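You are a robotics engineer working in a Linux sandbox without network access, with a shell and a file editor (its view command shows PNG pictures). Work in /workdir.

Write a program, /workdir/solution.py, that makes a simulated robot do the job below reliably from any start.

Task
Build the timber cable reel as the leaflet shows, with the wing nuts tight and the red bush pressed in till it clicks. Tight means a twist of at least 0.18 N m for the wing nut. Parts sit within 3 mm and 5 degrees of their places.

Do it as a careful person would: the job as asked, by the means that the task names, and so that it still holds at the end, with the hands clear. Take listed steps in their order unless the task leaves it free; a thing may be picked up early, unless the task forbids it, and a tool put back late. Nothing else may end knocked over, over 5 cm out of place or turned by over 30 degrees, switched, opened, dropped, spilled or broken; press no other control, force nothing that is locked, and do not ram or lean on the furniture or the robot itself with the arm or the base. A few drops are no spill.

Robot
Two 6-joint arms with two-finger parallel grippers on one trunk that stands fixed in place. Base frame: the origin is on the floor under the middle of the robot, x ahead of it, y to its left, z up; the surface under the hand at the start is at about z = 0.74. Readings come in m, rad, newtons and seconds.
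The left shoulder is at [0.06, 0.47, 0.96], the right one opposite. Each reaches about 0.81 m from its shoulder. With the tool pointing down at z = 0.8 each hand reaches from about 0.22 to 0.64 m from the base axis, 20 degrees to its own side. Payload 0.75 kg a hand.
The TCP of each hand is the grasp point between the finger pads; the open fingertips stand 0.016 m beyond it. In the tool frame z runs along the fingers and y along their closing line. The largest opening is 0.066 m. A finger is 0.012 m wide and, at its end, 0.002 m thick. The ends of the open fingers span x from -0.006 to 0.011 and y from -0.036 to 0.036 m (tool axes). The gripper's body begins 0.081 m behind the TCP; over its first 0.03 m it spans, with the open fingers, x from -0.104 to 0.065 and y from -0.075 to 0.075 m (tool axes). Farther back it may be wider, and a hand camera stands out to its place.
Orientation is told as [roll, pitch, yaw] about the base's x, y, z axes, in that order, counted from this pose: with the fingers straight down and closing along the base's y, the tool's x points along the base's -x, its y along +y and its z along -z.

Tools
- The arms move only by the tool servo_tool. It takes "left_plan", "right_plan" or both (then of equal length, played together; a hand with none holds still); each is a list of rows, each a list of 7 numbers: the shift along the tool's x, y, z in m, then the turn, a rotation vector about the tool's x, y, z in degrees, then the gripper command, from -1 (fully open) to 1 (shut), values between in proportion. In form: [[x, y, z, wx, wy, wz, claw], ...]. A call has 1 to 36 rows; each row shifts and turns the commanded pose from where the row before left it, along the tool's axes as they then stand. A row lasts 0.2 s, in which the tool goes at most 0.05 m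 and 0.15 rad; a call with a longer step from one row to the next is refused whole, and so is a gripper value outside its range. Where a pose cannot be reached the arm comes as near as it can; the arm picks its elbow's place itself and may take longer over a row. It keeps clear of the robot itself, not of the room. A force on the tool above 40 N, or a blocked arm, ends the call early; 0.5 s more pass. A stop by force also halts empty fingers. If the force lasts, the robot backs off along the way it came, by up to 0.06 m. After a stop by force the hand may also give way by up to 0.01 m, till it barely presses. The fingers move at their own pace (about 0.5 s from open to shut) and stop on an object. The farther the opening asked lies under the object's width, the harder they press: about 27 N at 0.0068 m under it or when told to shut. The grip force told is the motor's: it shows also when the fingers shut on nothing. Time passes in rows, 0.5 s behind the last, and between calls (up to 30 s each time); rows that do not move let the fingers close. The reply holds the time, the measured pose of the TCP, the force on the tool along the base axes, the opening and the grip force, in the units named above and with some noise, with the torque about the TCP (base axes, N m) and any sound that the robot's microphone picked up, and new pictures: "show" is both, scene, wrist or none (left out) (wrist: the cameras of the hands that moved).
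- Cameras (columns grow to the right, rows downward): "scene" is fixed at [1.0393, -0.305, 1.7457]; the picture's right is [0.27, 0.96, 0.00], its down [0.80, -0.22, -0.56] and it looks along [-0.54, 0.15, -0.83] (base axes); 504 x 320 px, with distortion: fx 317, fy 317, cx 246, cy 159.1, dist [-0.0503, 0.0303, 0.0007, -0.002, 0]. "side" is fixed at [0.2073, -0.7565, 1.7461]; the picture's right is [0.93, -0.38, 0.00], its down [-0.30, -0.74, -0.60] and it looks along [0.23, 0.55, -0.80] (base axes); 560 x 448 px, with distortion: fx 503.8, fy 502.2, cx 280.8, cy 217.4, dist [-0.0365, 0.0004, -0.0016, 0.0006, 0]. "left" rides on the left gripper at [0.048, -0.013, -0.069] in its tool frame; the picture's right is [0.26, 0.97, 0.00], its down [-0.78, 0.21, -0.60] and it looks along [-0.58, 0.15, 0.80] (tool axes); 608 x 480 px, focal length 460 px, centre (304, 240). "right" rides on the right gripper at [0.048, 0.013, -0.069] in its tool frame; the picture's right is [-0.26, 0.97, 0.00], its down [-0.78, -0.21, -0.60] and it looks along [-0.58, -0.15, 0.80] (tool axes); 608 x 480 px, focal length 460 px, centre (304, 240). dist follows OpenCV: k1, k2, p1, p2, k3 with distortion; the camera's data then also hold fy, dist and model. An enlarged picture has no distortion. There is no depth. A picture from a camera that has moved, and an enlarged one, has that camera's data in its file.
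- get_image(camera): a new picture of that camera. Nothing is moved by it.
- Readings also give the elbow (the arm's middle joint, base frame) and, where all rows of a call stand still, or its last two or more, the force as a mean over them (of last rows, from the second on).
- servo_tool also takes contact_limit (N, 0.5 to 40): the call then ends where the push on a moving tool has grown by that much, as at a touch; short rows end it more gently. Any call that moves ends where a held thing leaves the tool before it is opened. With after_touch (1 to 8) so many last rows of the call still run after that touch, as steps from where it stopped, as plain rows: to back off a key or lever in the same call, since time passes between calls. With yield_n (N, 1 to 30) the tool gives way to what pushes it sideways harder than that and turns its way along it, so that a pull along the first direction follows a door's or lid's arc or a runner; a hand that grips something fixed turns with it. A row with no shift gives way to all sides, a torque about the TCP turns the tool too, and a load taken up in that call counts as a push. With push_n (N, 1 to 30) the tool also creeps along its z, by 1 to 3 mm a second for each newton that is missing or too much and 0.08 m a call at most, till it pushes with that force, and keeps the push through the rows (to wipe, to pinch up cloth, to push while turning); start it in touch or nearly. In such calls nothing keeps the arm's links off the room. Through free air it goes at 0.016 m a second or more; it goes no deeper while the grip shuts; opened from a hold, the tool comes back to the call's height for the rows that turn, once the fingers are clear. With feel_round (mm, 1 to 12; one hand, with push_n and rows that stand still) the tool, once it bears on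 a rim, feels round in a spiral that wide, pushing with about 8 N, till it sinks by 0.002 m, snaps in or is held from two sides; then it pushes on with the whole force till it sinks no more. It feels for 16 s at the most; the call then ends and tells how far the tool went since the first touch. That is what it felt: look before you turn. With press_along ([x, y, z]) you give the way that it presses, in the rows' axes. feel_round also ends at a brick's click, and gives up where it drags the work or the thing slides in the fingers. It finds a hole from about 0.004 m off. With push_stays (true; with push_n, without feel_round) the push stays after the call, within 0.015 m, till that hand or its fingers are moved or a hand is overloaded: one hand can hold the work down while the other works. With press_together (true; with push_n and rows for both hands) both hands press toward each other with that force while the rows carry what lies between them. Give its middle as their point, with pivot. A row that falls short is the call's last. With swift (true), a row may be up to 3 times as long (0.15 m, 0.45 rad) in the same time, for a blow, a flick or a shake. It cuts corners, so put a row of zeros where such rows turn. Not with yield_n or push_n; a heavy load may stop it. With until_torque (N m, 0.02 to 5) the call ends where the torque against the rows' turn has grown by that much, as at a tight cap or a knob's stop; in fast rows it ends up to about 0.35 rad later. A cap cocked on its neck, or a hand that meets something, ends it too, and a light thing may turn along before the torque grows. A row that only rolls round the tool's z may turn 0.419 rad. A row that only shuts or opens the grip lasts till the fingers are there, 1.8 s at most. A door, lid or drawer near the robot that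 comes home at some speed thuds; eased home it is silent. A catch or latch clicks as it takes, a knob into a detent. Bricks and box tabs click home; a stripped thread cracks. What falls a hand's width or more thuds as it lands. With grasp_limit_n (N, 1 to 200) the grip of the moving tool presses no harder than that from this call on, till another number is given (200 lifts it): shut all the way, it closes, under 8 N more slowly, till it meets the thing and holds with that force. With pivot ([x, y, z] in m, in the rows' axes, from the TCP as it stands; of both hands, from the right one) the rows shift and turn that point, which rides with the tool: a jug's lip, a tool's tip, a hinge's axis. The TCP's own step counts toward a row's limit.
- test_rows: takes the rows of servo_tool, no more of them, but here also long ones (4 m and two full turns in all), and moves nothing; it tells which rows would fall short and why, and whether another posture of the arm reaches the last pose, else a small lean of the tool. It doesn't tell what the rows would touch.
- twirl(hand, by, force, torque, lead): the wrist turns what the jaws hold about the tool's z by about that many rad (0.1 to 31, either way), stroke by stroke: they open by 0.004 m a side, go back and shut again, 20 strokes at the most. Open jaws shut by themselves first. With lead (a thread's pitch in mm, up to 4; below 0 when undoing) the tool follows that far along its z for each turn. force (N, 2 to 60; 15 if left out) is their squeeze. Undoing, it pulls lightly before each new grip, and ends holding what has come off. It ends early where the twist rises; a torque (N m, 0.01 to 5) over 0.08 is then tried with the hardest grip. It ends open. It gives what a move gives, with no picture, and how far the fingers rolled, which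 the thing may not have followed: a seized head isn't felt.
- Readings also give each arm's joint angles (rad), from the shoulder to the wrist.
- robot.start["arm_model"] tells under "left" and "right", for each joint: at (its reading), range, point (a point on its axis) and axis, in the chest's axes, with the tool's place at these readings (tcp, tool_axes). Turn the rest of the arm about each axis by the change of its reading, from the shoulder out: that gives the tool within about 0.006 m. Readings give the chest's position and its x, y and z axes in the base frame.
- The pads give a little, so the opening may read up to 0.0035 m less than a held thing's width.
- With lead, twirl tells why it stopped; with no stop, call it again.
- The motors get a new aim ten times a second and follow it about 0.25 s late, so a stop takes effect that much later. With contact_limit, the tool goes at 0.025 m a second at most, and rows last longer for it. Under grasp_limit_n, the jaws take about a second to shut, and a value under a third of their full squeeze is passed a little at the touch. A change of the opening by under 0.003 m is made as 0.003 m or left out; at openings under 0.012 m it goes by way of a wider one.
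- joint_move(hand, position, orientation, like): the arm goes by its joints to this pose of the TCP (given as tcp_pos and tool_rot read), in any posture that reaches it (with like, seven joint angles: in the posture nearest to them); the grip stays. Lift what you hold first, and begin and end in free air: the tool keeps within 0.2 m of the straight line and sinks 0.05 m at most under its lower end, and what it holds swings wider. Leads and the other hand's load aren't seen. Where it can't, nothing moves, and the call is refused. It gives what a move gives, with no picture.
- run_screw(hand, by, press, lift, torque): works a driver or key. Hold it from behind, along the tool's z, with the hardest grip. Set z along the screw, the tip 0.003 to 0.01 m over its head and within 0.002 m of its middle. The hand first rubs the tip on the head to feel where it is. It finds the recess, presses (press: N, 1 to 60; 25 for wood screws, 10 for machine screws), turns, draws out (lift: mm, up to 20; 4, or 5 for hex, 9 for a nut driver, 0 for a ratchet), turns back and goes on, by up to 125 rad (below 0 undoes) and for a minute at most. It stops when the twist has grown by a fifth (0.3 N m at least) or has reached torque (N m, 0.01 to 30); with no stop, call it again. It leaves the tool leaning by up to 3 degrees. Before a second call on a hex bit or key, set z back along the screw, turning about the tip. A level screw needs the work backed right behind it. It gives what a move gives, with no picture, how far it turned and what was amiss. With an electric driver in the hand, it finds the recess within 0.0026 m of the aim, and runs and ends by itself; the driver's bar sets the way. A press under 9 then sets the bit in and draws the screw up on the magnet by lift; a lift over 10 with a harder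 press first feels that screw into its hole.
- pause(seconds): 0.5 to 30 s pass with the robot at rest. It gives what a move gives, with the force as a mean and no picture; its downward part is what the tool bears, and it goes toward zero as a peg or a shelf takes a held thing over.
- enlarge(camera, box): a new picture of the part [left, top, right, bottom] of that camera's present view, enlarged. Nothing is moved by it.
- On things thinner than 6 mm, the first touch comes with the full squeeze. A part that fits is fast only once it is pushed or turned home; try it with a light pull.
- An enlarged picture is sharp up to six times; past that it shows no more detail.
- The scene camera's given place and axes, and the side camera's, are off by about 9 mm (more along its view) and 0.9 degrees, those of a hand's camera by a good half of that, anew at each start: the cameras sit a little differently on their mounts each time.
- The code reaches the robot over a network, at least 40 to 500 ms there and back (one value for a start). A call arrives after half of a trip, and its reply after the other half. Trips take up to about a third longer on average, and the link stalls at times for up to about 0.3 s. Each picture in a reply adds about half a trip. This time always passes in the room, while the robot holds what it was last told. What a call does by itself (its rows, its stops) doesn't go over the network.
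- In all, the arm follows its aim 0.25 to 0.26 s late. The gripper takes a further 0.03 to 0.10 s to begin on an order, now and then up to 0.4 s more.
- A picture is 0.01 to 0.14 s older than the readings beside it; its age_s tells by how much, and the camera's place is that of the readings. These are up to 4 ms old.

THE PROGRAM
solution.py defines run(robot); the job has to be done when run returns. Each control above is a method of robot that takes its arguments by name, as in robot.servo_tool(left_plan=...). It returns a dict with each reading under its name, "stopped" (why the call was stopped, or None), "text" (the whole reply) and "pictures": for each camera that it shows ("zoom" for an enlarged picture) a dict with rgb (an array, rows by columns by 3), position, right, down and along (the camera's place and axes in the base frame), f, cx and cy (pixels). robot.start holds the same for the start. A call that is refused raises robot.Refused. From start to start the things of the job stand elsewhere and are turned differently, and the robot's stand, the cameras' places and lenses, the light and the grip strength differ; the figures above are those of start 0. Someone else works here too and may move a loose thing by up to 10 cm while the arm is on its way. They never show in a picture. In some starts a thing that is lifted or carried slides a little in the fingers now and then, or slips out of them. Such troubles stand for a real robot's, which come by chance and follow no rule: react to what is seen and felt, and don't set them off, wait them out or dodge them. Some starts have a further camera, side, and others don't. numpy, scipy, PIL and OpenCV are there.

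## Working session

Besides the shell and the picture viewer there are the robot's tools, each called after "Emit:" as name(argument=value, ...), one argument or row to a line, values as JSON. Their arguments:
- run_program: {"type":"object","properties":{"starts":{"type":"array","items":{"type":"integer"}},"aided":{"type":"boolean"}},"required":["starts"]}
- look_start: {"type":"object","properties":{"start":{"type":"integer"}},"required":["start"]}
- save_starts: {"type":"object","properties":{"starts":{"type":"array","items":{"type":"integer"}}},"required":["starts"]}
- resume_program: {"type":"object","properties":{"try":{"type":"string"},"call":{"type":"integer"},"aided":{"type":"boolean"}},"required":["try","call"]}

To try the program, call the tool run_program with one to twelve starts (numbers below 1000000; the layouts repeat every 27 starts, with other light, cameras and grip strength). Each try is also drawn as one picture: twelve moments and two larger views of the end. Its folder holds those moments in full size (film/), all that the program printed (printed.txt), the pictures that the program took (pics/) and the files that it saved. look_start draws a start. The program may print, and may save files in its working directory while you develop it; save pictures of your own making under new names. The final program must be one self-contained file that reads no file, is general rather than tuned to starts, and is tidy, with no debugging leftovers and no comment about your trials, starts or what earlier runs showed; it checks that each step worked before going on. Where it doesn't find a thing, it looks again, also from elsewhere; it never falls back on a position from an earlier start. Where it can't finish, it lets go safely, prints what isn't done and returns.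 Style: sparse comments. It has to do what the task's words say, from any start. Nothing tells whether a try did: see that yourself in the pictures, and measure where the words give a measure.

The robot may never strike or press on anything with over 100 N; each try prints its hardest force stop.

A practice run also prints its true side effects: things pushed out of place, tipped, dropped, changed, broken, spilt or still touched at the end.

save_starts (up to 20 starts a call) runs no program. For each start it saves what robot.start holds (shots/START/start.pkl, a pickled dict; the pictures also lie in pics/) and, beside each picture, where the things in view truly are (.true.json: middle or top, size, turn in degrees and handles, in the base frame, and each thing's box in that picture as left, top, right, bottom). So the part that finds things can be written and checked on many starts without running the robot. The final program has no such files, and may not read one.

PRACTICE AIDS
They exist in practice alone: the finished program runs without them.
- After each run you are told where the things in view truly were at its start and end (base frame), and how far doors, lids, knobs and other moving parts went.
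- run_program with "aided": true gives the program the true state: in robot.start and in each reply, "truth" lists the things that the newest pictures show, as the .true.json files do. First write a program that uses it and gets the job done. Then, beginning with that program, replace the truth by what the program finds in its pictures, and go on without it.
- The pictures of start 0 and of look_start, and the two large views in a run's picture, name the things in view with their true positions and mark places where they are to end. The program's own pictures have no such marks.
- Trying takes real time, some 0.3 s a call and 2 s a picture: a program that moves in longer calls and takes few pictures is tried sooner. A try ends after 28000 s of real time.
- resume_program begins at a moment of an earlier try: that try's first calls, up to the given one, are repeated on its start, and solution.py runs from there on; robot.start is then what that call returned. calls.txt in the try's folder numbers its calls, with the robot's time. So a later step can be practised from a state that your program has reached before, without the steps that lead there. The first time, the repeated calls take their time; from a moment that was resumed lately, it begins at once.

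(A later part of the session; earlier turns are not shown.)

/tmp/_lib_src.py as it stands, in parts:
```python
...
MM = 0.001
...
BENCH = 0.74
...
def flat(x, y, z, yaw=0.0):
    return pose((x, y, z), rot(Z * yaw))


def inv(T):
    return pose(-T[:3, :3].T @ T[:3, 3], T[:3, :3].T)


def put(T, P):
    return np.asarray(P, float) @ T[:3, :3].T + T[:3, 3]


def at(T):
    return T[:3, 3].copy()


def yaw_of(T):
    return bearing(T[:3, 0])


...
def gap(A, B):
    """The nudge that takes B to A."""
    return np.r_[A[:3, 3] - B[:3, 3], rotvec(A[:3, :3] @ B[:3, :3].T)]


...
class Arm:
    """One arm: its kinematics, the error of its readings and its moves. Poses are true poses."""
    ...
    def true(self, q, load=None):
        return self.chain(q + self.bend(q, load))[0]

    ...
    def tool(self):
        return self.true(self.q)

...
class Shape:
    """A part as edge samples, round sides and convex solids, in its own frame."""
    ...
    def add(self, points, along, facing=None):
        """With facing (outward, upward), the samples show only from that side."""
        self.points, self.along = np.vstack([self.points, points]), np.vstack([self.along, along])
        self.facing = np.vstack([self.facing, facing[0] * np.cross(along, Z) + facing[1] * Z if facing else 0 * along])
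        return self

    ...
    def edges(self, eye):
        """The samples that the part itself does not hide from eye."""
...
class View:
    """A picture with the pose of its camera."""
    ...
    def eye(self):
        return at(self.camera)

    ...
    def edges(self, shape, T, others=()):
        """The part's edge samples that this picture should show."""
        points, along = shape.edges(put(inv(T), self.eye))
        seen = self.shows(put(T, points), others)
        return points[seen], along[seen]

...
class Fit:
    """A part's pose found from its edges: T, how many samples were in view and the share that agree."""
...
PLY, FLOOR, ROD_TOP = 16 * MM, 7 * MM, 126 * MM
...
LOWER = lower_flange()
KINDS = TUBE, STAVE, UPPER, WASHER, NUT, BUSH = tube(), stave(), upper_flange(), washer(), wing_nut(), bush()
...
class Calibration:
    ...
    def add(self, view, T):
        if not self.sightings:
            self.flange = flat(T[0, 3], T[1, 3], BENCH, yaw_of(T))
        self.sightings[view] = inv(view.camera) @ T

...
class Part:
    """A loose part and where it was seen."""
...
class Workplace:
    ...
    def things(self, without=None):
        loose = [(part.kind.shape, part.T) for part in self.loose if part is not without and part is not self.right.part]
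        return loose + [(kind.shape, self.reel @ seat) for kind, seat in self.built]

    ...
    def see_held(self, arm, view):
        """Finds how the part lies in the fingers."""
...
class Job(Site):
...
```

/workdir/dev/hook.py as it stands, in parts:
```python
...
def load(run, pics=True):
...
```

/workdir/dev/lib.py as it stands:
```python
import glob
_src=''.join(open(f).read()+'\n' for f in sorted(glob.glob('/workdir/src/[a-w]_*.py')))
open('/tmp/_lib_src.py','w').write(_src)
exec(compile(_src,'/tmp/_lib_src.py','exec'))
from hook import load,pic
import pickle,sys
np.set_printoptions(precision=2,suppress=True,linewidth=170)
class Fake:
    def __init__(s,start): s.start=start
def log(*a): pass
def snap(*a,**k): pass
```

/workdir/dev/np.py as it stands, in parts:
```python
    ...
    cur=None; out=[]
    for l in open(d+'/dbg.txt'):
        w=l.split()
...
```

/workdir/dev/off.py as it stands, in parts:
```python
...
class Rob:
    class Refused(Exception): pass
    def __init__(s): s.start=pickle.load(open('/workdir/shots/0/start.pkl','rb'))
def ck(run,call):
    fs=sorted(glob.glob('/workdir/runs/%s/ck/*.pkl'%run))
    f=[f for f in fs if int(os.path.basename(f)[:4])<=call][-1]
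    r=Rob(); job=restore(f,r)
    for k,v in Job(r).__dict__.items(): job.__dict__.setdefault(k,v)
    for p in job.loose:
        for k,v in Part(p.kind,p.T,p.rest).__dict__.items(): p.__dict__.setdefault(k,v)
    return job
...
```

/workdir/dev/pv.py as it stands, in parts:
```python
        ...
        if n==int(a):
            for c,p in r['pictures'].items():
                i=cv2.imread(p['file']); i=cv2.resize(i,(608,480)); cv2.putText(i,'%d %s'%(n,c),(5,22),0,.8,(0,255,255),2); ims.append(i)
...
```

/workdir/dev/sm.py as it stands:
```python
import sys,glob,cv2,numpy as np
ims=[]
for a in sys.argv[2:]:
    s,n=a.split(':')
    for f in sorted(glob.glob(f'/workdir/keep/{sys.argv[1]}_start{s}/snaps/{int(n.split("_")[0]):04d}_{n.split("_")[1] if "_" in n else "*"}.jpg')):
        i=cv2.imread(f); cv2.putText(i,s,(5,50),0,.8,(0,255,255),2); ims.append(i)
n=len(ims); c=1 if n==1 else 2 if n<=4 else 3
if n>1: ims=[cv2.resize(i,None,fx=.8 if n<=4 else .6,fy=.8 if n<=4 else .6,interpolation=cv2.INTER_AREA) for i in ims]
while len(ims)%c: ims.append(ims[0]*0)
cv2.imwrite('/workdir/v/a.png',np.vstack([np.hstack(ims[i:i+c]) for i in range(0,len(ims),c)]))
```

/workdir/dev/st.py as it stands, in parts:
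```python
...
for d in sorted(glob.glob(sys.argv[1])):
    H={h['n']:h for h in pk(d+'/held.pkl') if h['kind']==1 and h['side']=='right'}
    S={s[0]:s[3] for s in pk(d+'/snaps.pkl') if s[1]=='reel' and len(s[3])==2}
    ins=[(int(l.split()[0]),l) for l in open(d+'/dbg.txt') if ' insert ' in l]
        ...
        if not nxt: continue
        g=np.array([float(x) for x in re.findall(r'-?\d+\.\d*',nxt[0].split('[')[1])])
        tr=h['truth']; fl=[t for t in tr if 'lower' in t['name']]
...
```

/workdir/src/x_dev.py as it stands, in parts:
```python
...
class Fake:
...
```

View /workdir/v/a.png

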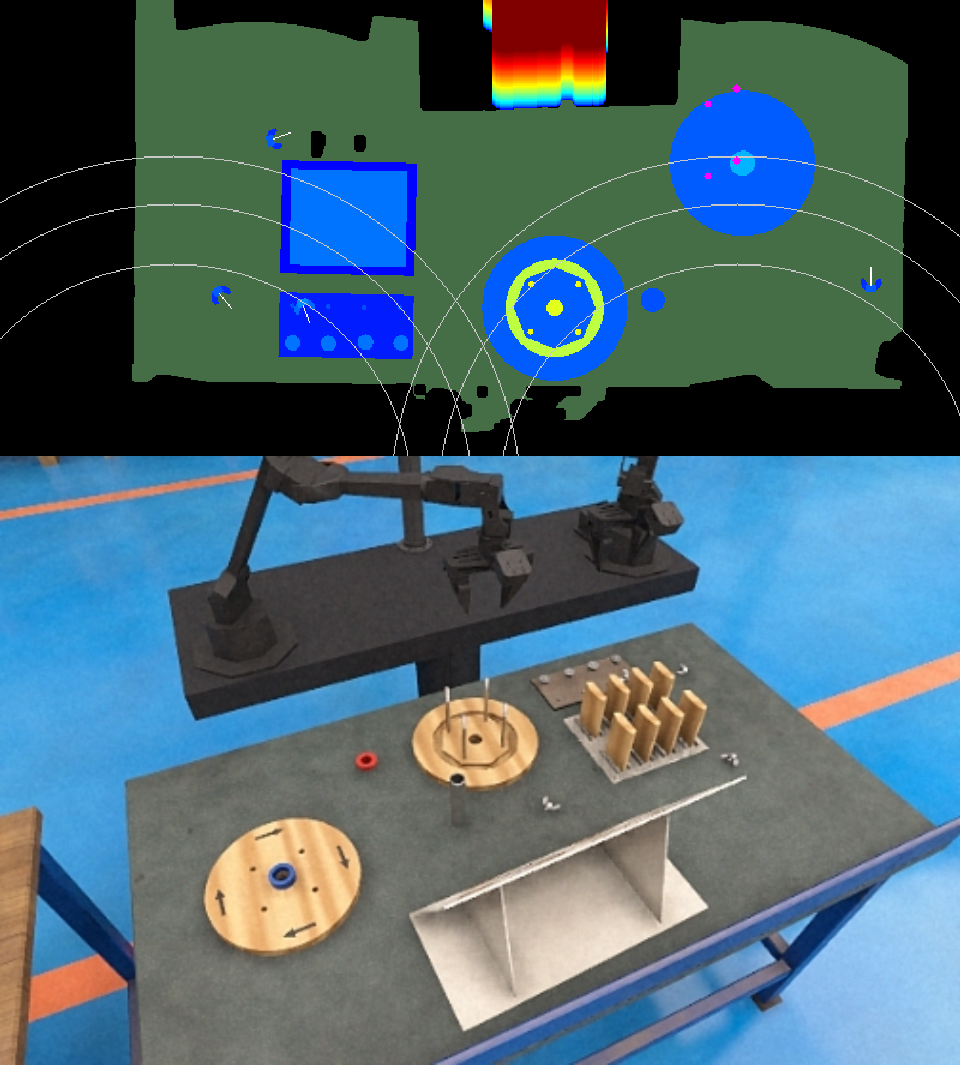

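```bash
cd /workdir/dev; cat > st2.py <<'E'
import sys,re,glob,pickle
from off import *
np.set_printoptions(precision=1,suppress=True,linewidth=200,floatmode='fixed',sign=' ')
def pk(f):
    o=[]
    with open(f,'rb') as h:
        while True:
            try:o.append(pickle.load(h))
            except EOFError: return o
st0=pickle.load(open('/workdir/shots/0/start.pkl','rb')); arm=Arm(Fake(st0),'right'); A=[]
for d in sorted(glob.glob(sys.argv[1])):
    H={h['n']:h for h in pk(d+'/held.pkl') if h['kind']==1 and h['side']=='right'}
    S={s[0]:s[3] for s in pk(d+'/snaps.pkl') if s[1]=='reel' and len(s[3])==2}
    ins=[(int(l.split()[0]),l) for l in open(d+'/dbg.txt') if ' insert ' in l]
    picks=[int(l.split()[0]) for l in open(d+'/dbg.txt') if ' pick ' in l]
    last=0; out=[]
    for n,h in H.items():
        if n not in S: continue
        first=any(last<p<n for p in picks); last=n
        if not first: continue
        reel,held=S[n]
        arm.error=h['error']; tool=arm.true(h['q'],h['load']); prior=tool@h['held']
        nxt=[l for m,l in ins if n<m<n+18][:1]
        if not nxt: continue
        g=np.array([float(x) for x in re.findall(r'-?\d+\.\d*',nxt[0].split('[')[1])])
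        tr=h['truth']; fl=[t for t in tr if 'lower' in t['name']]
        st=max((t for t in tr if t['name']=='stave'),key=lambda t:t['centre'][2])
        R=flat(0,0,0,yaw_of(held))[:3,:3]; sg=np.sign(R[:,1]@tool[:3,0])
        E=[((np.array(st['centre'])-fl[0]['centre']+(0,0,.063))-(put(T,(0,0,.05))-at(reel)))*1e3@R*(1,sg,1) for T in (prior,held)]
        out.append('%d%s p %4.1f %4.1f f %4.1f %4.1f'%(n,' ' if g[2]<3.5 else '*',E[0][1],E[0][2],E[1][1],E[1][2])); A.append(np.r_[E[0],E[1]])
    print(d[-2:],' | '.join(out))
A=np.array(A); print(np.median(A,0),1.48*np.median(abs(A-np.median(A,0)),0),A.std(0))
E
python3 st2.py '../keep/027*'
```

```text
57 134  p -0.6 -1.4 f -0.2 -1.7 | 169  p -0.9 -1.3 f -1.3 -1.3 | 204  p  0.0 -1.2 f -0.4 -1.2 | 244  p  0.9  0.5 f  0.1  0.6 | 280  p -0.3 -1.1 f -0.1 -1.4 | 315  p  1.0 -0.9 f  0.6 -1.0 | 350  p -0.0 -0.5 f -0.0 -0.6 | 384* p  0.2 -0.4 f  5.8  0.1
58 151  p  0.8 -0.2 f  0.9 -0.7 | 184  p -1.1  0.4 f -0.9 -0.8 | 220  p -0.6 -0.4 f -0.7 -0.7 | 256* p -0.3 -7.1 f  0.7 -6.9 | 330  p -1.2  0.2 f -0.2  0.4 | 368  p  1.4  0.7 f  0.9  0.4 | 406* p  1.2 -12.0 f  1.3 -11.7 | 468* p -0.2 -3.8 f  0.2 -3.6 | 518  p  0.1 -0.5 f  0.6 -1.0 | 561  p  0.4 -0.1 f  0.2  0.2
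60 99* p  0.5 -6.0 f  0.1 -4.9 | 170  p -0.2 -0.6 f  0.1 -0.0 | 204  p  1.1  0.2 f  0.9 -0.6 | 245  p -0.2 -0.2 f -0.4  0.5 | 282  p  0.1  0.7 f -0.1  0.0 | 327  p  1.0 -0.3 f  0.2  0.6 | 366* p -0.3 -1.0 f -0.5 -0.8 | 442  p -0.3 -0.3 f -0.2  0.4 | 477  p  0.8  0.1 f  0.8 -0.7
61 82  p -0.7 -0.2 f -0.6 -0.5 | 120  p -2.0 -0.6 f -1.6 -0.8 | 158* p -0.6 -0.2 f -0.9 -0.5 | 215  p  0.4  0.3 f  0.9  0.9 | 256  p -0.0 -2.1 f -0.8 -1.2 | 289  p  0.4  0.3 f  0.3  0.2 | 326  p -1.3  0.9 f -1.2  0.5 | 362* p -0.3  0.7 f  0.5  0.7
65 108* p -2.6  0.3 f -2.9 -0.3 | 152  p -3.0  0.1 f -3.4 -0.4 | 190* p -0.5 -1.2 f -0.8 -1.3 | 234  p  1.2 -0.8 f  1.3 -0.3 | 272  p -2.9  3.3 f -1.9  1.2 | 309  p  1.6 -0.6 f  1.5 -0.6 | 343* p -1.7  0.1 f -1.8 -0.4 | 412  p -1.1 -0.4 f -1.1 -0.8 | 447  p  1.7  0.3 f  0.9  0.2
67 94  p -0.1  0.3 f  0.2 -0.2 | 128  p  0.2  0.1 f -0.6 -0.3 | 162* p  0.7  0.0 f  0.0 -0.7 | 205* p  1.8 -0.6 f  1.4 -0.9 | 257* p -0.5 -6.0 f  0.7 -6.1 | 320  p -0.5  0.4 f -0.6 -0.1 | 369  p -0.0  0.5 f -0.2  0.2 | 405  p -0.6  0.6 f  0.2 -0.0 | 442  p -1.2 -0.3 f -0.8 -0.6
69 88* p -0.6 -4.3 f  3.3 -3.5 | 152  p -2.1 -1.6 f -1.8 -2.1 | 186  p -0.9 -1.8 f -0.6 -1.9 | 225* p -1.0 -5.7 f -0.9 -4.7 | 286  p -0.6 -0.9 f -0.6 -1.0 | 326  p  0.7 -0.7 f -0.3  0.4 | 359  p -1.0 -0.6 f -0.7 -0.6 | 409  p  0.2 -1.7 f -0.0 -1.3
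70 104  p -0.0 -1.2 f  0.0 -1.6 | 137  p -1.1 -0.3 f -1.2 -0.9 | 168  p  0.7 -1.1 f  0.7 -1.6 | 201* p -1.3 -0.4 f -0.4 -0.1 | 244  p  0.0 -0.8 f  0.1 -1.4 | 282* p -1.1 -0.0 f -1.0  0.3 | 331  p  0.1 -0.2 f -0.0 -0.3 | 361  p  0.8 -0.7 f  0.6 -1.0
72 89  p -0.0 -1.3 f -0.2 -1.6 | 126* p -1.6 -1.3 f -2.0 -1.2 | 191* p -3.5 -2.9 f -3.1 -2.7 | 240  p -0.3 -1.4 f -0.3 -2.0 | 275* p -1.8  0.2 f -0.5 -0.3 | 339  p  0.1  0.2 f -0.3 -0.2 | 379  p -1.0 -0.2 f -0.7 -0.8 | 413  p  1.2  0.6 f  0.7  0.2 | 448* p -2.3 -15.3 f -0.9 -15.4
74 95* p -0.6  1.6 f  6.2  0.1 | 157  p -0.3  1.2 f -0.6  0.2 | 194  p -0.3  1.3 f  0.0  0.8 | 232  p  0.1  0.2 f  0.2 -0.5 | 268  p  0.2  0.1 f  0.4 -0.3 | 302  p  1.7  1.3 f  1.5  0.3 | 346  p -0.2  0.2 f  0.1 -0.4 | 384  p  0.8  0.6 f  0.2  0.0
[-0.4 -0.2 -0.3 -0.7 -0.1 -0.6] [ 0.6  1.0  0.9  0.6  0.8  1.0] [ 0.6  1.1  2.6  0.6  1.4  2.4]
```

```bash
cd /workdir/dev; for a in 58:256 58:406 58:468 60:99 67:257 69:88 69:225 72:448 65:108 65:152 72:191; do s=${a%:*}; n=${a#*:}; grep -E "^$n .*(held|reel)" ../keep/027_start$s/dbg.txt | cut -c1-130 | sed "s/^/$s /"; done; python3 sm.py 027 58:406_reel 58:368_reel 72:448_reel 60:99_reel 65:108_reel 72:191_reel
```

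```text
58 256 597   held [0.69, 0.73, 0.74, 0.7, 0.65] 171 [-1.2  0.7  0.6 -1.7  2.4  7.8]
58 256 597   reel 0.97 81 [-0.2  0.2  0.1 -1.  -1.1 -0.5]
58 406 842   held [0.45, 0.43, 0.75, 0.76, 0.75] 169 [-0.1  0.9  0.4  3.  -4.1  6.8]
58 406 842   reel 0.96 58 [-0.8 -1.7  0.4 -0.9 -1.1  2.1]
58 468 933   held [0.73, 0.76, 0.76, 0.76, 0.57] 165 [-1.1  0.4  0.6 -3.7  3.1  4.8]
58 468 933   reel 0.97 75 [ 0.   0.1  0.2 -1.  -3.  -2.4]
60 99 252   held [0.77, 0.76, 0.77, 0.76, 0.77] 159 [ 0.1  0.9  1.1  2.7 -0.9  8.1]
60 99 252   reel 0.91 112 [ 0.2  0.4 -0.1  1.4  3.7  0.1]
67 257 596   held [0.64, 0.64, 0.69, 0.65, 0.69] 171 [-1.5  0.4  0.7 -3.7  2.1  9.7]
67 257 596   reel 0.96 78 [-0.3  0.2  0.  -0.8  1.9  4.2]
69 88 242   held [0.63, 0.69, 0.7, 0.66, 0.72] 119 [   2.     0.5    1.5    5.3 -159.7   -6.4]
69 88 242   reel 1.0 18 [ 0.6  1.1  1.2  0.4 -0.2  3. ]
69 225 468   held [0.53, 0.63, 0.64, 0.62, 0.66] 106 [-0.6  0.8  1.6  1.  -0.9  3.5]
69 225 468   reel 0.99 54 [-0.1 -0.3  0.2 -5.  -1.3 -1.3]
72 448 844   held [0.51, 0.68, 0.68, 0.69, 0.44] 174 [-1.6  0.8  0.3  6.3 -2.9  6.8]
72 448 844   reel 0.94 52 [-0.2 -0.4 -0.5  3.4  2.2  4.3]
65 108 272   held [0.72, 0.7, 0.72, 0.54, 0.71] 137 [ 0.2 -0.5 -0.4  2.2 -0.7 -2.3]
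65 108 272   reel 0.97 35 [-0.4  0.5  0.4 -0.3 -0.8 -5.2]
65 152 340   held [0.71, 0.74, 0.71, 0.51, 0.67] 110 [ 0.4  0.1 -0.8 -6.1 -1.3  3.1]
65 152 340   reel 0.95 77 [-0.4  0.1  0.   0.7  0.8 -6.2]
72 191 391   held [0.8, 0.85, 0.84, 0.67, 0.83] 112 [-0.6  0.1  0.8  7.5  0.7  1.5]
72 191 391   reel 0.92 83 [ 0.1 -0.  -0.9  3.5  3.3  2.2]
```

View /workdir/v/a.png

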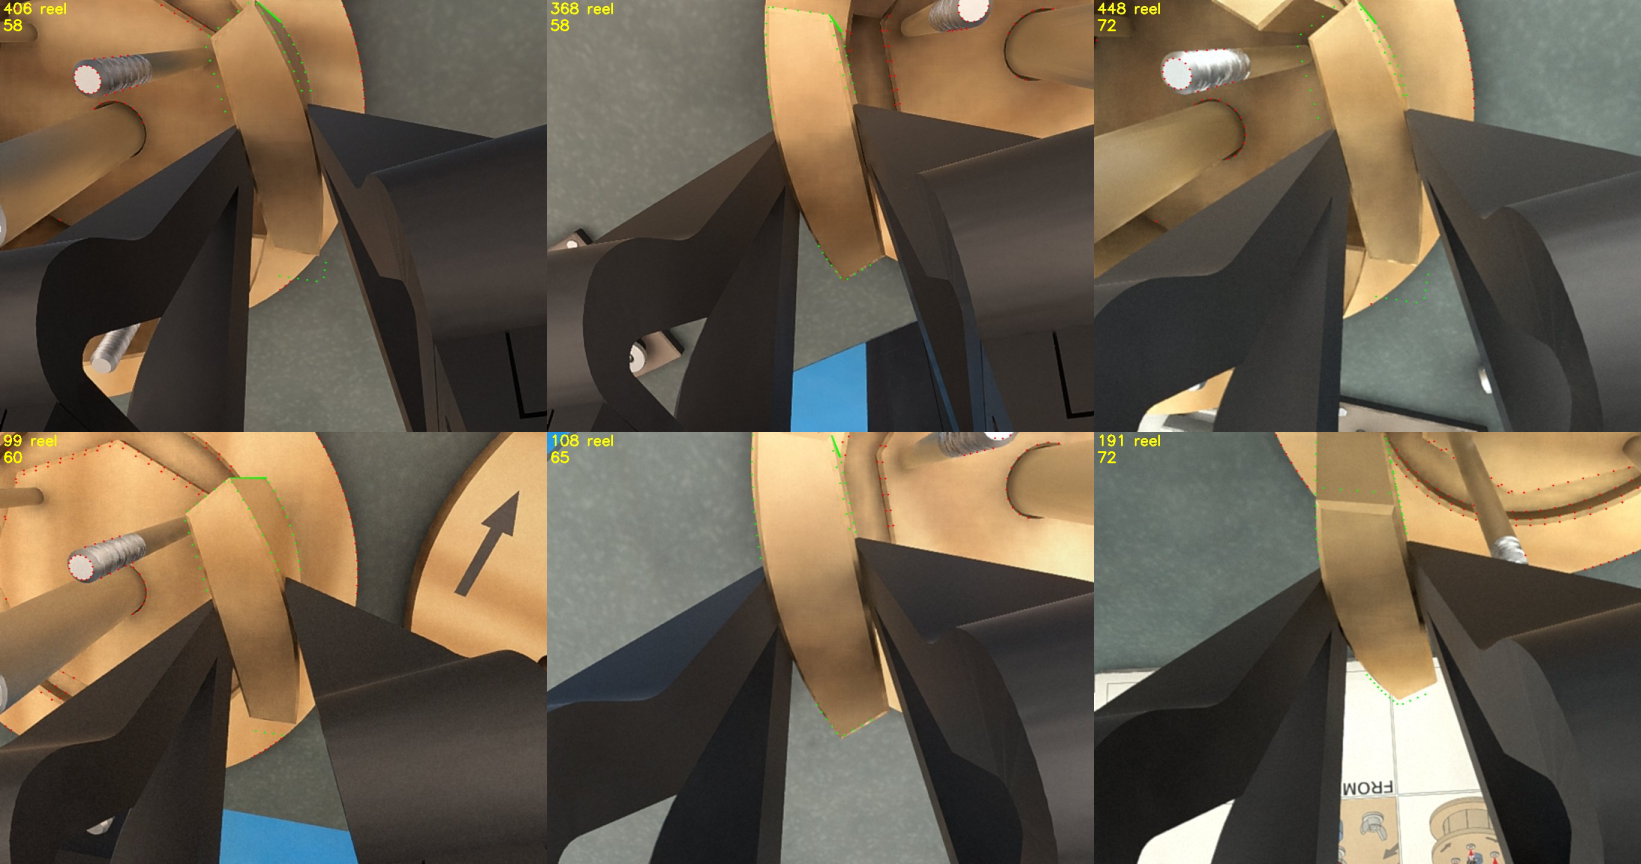

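```bash
cd /workdir/dev; cat > hset.py <<'E'
# builds a test set of held pictures with the job's state
import sys
from off import *
def pk(f):
    o=[]
    with open(f,'rb') as h:
        while True:
            try:o.append(pickle.load(h))
            except EOFError: return o
out=[]
for d in sorted(glob.glob('/workdir/keep/%s*'%sys.argv[1])):
    run=os.path.basename(d); L={n:r for n,_,k,r in load(d)}
    S={s[0]:s[3] for s in pk(d+'/snaps.pkl') if s[1]=='reel' and len(s[3])==2}
    ins=[(int(l.split()[0]),l) for l in open(d+'/dbg.txt') if ' insert ' in l or ' on rod' in l]
    picks=[int(l.split()[0]) for l in open(d+'/dbg.txt') if ' pick ' in l]
    last=0
    for h in pk(d+'/held.pkl'):
        n=h['n']; first=any(last<p<n for p in picks); last=n
        job=ck(run,n-1)
        nxt=[l for m,l in ins if n<m<n+18][:1]
        p=L[n]['pictures'].get(h['side'])
        if not p or 'file' not in p: continue
        h=dict(h); del h['jpg']
        h.update(run=run,first=first,pic=p,reel=S[n][0] if n in S else None,result=nxt[0] if nxt and n in S else None,
                 built=[(KINDS.index(k),s) for k,s in job.built],ckreel=job.reel)
        out.append(h)
pickle.dump(out,open('/workdir/keep/hset_%s.pkl'%sys.argv[1],'wb')); print(len(out))
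E
python3 hset.py 027; cat > hlib.py <<'E'
from off import *
np.set_printoptions(precision=1,suppress=True,linewidth=200,floatmode='fixed',sign=' ')
def setup(h):
    job=Job(Rob()); arm=job.right if h['side']=='right' else job.left
    arm.error,arm.load,arm.lens,arm.q,arm.doubt=h['error'],h['load'],h['lens'],h['q'],13
    arm.reply=dict(arm.reply); arm.reply[h['side']+'_width']=h['width']
    kind=KINDS[h['kind']]; arm.part=Part(kind,np.eye(4),kind.rests[0]); arm.grasp=kind.grasps[min(h['grasp'],len(kind.grasps)-1)]; arm.held=h['held']
    job.built=[(KINDS[k],s) for k,s in h['built']]
    R=h['reel']; job.reel=h['ckreel'] if R is None else flat(R[0,3],R[1,3],BENCH,yaw_of(R))
    if R is not None and job.decked: job.reel=flat(R[0,3],R[1,3],BENCH,yaw_of(R))
    return job,arm,View(pic(h['pic']),arm)
E
cat > t2.py <<'E'
from hlib import *
H=[h for h in pickle.load(open('/workdir/keep/hset_027.pkl','rb')) if h['kind']==1 and h['reel'] is not None and h['first'] and h['run'][-2:] in sys.argv[1:]]
for h in H:
    job,arm,view=setup(h); held=job.see_held(arm,view)
    sh=Shape(1); sh.__dict__.update(copy.deepcopy(LOWER.__dict__))
    for k,s in job.built:
        p,a=k.shape.edges(put(inv(job.reel@s),view.eye)); sh.add(put(s,p),a@s[:3,:3].T)
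    others=job.things()+[held]
    f=Fit([view],sh,job.reel,[4*MM,4*MM,3*MM,.03,.03,.03],(8,5,3,2),[held],pivot=Z*PLY)
    g=Fit([view],LOWER,job.reel,[4*MM,4*MM,3*MM,.03,.03,.03],(8,5,3,2),others,pivot=Z*PLY)
    print(h['run'][-2:],h['n'],'q6 %.1f'%h['q'][5],f.seen,'%.2f'%f.share,gap(f.T,job.reel)*1e3,g.seen,'%.2f'%g.share,gap(g.T,job.reel)*1e3)
E
python3 t2.py 65 72 70
```

```text
423
65 108 q6 0.8 84 0.69 [ 0.4 -0.0  0.4  4.6 -3.4 -3.8] 35 0.94 [ 0.3  0.1  0.3  4.4 -3.5  0.7]
65 152 q6 0.2 77 0.92 [ 0.3  0.0 -0.1  1.6  2.1 -5.0] 77 0.92 [ 0.3  0.0 -0.1  1.6  2.1 -5.0]
65 190 q6 -0.5 133 0.63 [ 0.3  0.2 -0.3  7.9 -5.3 18.2] 45 0.93 [ 0.3  0.1  0.0  4.7  2.0  1.9]
65 234 q6 1.6 135 0.74 [ 0.2  0.0  0.1  1.1  1.8  2.8] 66 0.95 [ 0.2  0.0  0.0  0.4  0.7  0.6]
65 272 q6 -1.7 122 0.68 [ 0.3  0.2  0.8  0.8  2.2  7.1] 42 0.93 [ 0.3  0.0  0.2 -1.7 -0.8 -1.0]
65 309 q6 0.4 131 0.71 [ 0.2  0.0 -0.2 -3.4 -0.4  3.8] 56 1.00 [ 0.3  0.0 -0.3 -1.6 -1.8 -0.0]
65 343 q6 2.4 164 0.69 [ 0.2  0.2  0.3  1.4 -3.9 -1.3] 37 0.97 [ 0.2  0.0  0.3  0.4 -4.3 -2.0]
65 412 q6 2.8 131 0.67 [ 0.2  0.0  0.1 -4.3 -4.0  0.1] 44 1.00 [ 0.2  0.0 -0.0 -3.3 -2.2  0.9]
65 447 q6 -0.9 187 0.54 [ 0.2  0.1 -0.1 -0.2 -1.9  0.9] 56 1.00 [ 0.3  0.0  0.4 -1.6 -6.0  6.4]
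70 104 q6 0.8 130 0.77 [ 0.1  0.2 -0.1 -1.7 -2.7  2.6] 67 0.91 [ 0.1  0.2 -0.1 -0.7 -1.7  0.5]
70 137 q6 0.2 99 0.91 [ 0.1  0.2 -0.4  4.9 -2.0  0.6] 95 0.93 [ 0.0  0.2 -0.4  5.0 -2.5  1.4]
70 168 q6 -0.5 167 0.65 [ 0.4  0.3  0.8  0.3 -2.2  0.7] 57 0.78 [ 0.0  0.2  0.4 -1.2  0.9 -1.6]
70 201 q6 1.6 142 0.71 [ 0.0  0.2 -0.2 -3.1 -1.0 -0.4] 75 0.96 [ 0.0  0.2 -0.3 -3.3 -1.4 -1.1]
70 244 q6 -1.7 177 0.58 [-0.2  0.4 -0.1  4.1  5.7 19.2] 60 0.88 [-0.0  0.2 -0.1 -4.9 -2.0 -2.8]
70 282 q6 0.4 139 0.66 [ 0.1  0.3  0.1 -7.2  0.4 13.9] 66 0.97 [ 0.1  0.2 -0.2 -3.0 -3.5  1.8]
70 331 q6 2.4 188 0.53 [ 0.1  0.3 -0.7 -4.6  2.3  0.6] 44 0.98 [-0.0  0.2 -0.4 -3.3 -3.1 -0.6]
70 361 q6 -0.9 170 0.59 [ 0.0  0.2 -0.1 -2.7 -3.7  4.9] 60 0.93 [ 0.0  0.2 -0.2 -2.4 -2.5  2.9]
72 89 q6 0.6 89 0.65 [  0.2  -0.1  -0.4   7.6   5.2 -10.6] 45 0.92 [ 0.1  0.0 -0.2  7.7  4.4 -6.5]
72 126 q6 -0.0 77 0.96 [ 0.0 -0.1 -0.6  7.9 10.1  1.5] 77 0.96 [ 0.0 -0.1 -0.6  7.9 10.1  1.5]
72 191 q6 -0.0 81 0.94 [ 0.1 -0.0 -1.0  3.7  4.1 -0.0] 81 0.94 [ 0.1 -0.0 -1.0  3.7  4.1 -0.0]
72 240 q6 -0.7 118 0.73 [ 0.2  0.2 -0.3 12.3  1.3 19.5] 39 0.97 [ 0.0  0.0  0.0  8.5  9.0  9.4]
72 275 q6 1.5 151 0.71 [ 0.1 -0.0 -0.0  6.3  8.7 12.7] 72 0.89 [ 0.1  0.0 -0.1  4.3  6.1  5.3]
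72 339 q6 -1.9 123 0.69 [ 0.1  0.0 -0.2  6.1  7.0 12.1] 40 0.97 [-0.0  0.0 -0.2  4.4  6.1  6.3]
72 379 q6 0.3 153 0.64 [ 0.2  0.1 -0.2  2.1  6.1  7.3] 59 0.97 [ 0.1  0.0 -0.3  4.2  4.6  0.9]
72 413 q6 2.5 137 0.69 [-0.1  0.1  1.4 -4.1  7.6 15.4] 38 0.97 [ 0.1 -0.0 -0.3  0.7  5.8  2.5]
72 448 q6 -1.1 183 0.60 [  0.2  -0.0  -0.2   8.4   5.8 -16.7] 52 0.92 [ 0.0  0.1 -0.7  5.2  4.3 -4.2]
```

```bash
cd /workdir; ls; wc -l src/*; cat mk.sh; cat dev/ed.py
```

```text
__pycache__
dev
keep
mk.sh
mont.py
pics
runs
shots
solution.py
src
start0
top.py
v
   119 src/a_math.py
   327 src/b_arm.py
   290 src/c_vision.py
   229 src/d_parts.py
   111 src/e_calib.py
   243 src/f_site.py
   350 src/g_hands.py
   227 src/h_survey.py
   419 src/i_job.py
    98 src/x_dev.py
    19 src/y_exp.py
  2432 total
#!/bin/sh
cd /workdir; cat src/[a-w]_*.py "$@" > solution.py; python3 -m py_compile solution.py
def edit(p,*pairs):
    p='/workdir/src/'+p; s=open(p).read()
    for a,b in zip(pairs[::2],pairs[1::2]):
        if isinstance(a,tuple):
            i=s.index(a[0]); j=s.index(a[1],i+1) if a[1] else len(s); s=s[:i]+b+s[j:]
        else:
            assert s.count(a)==1,(s.count(a),a); s=s.replace(a,b)
    open(p,'w').write(s)
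```

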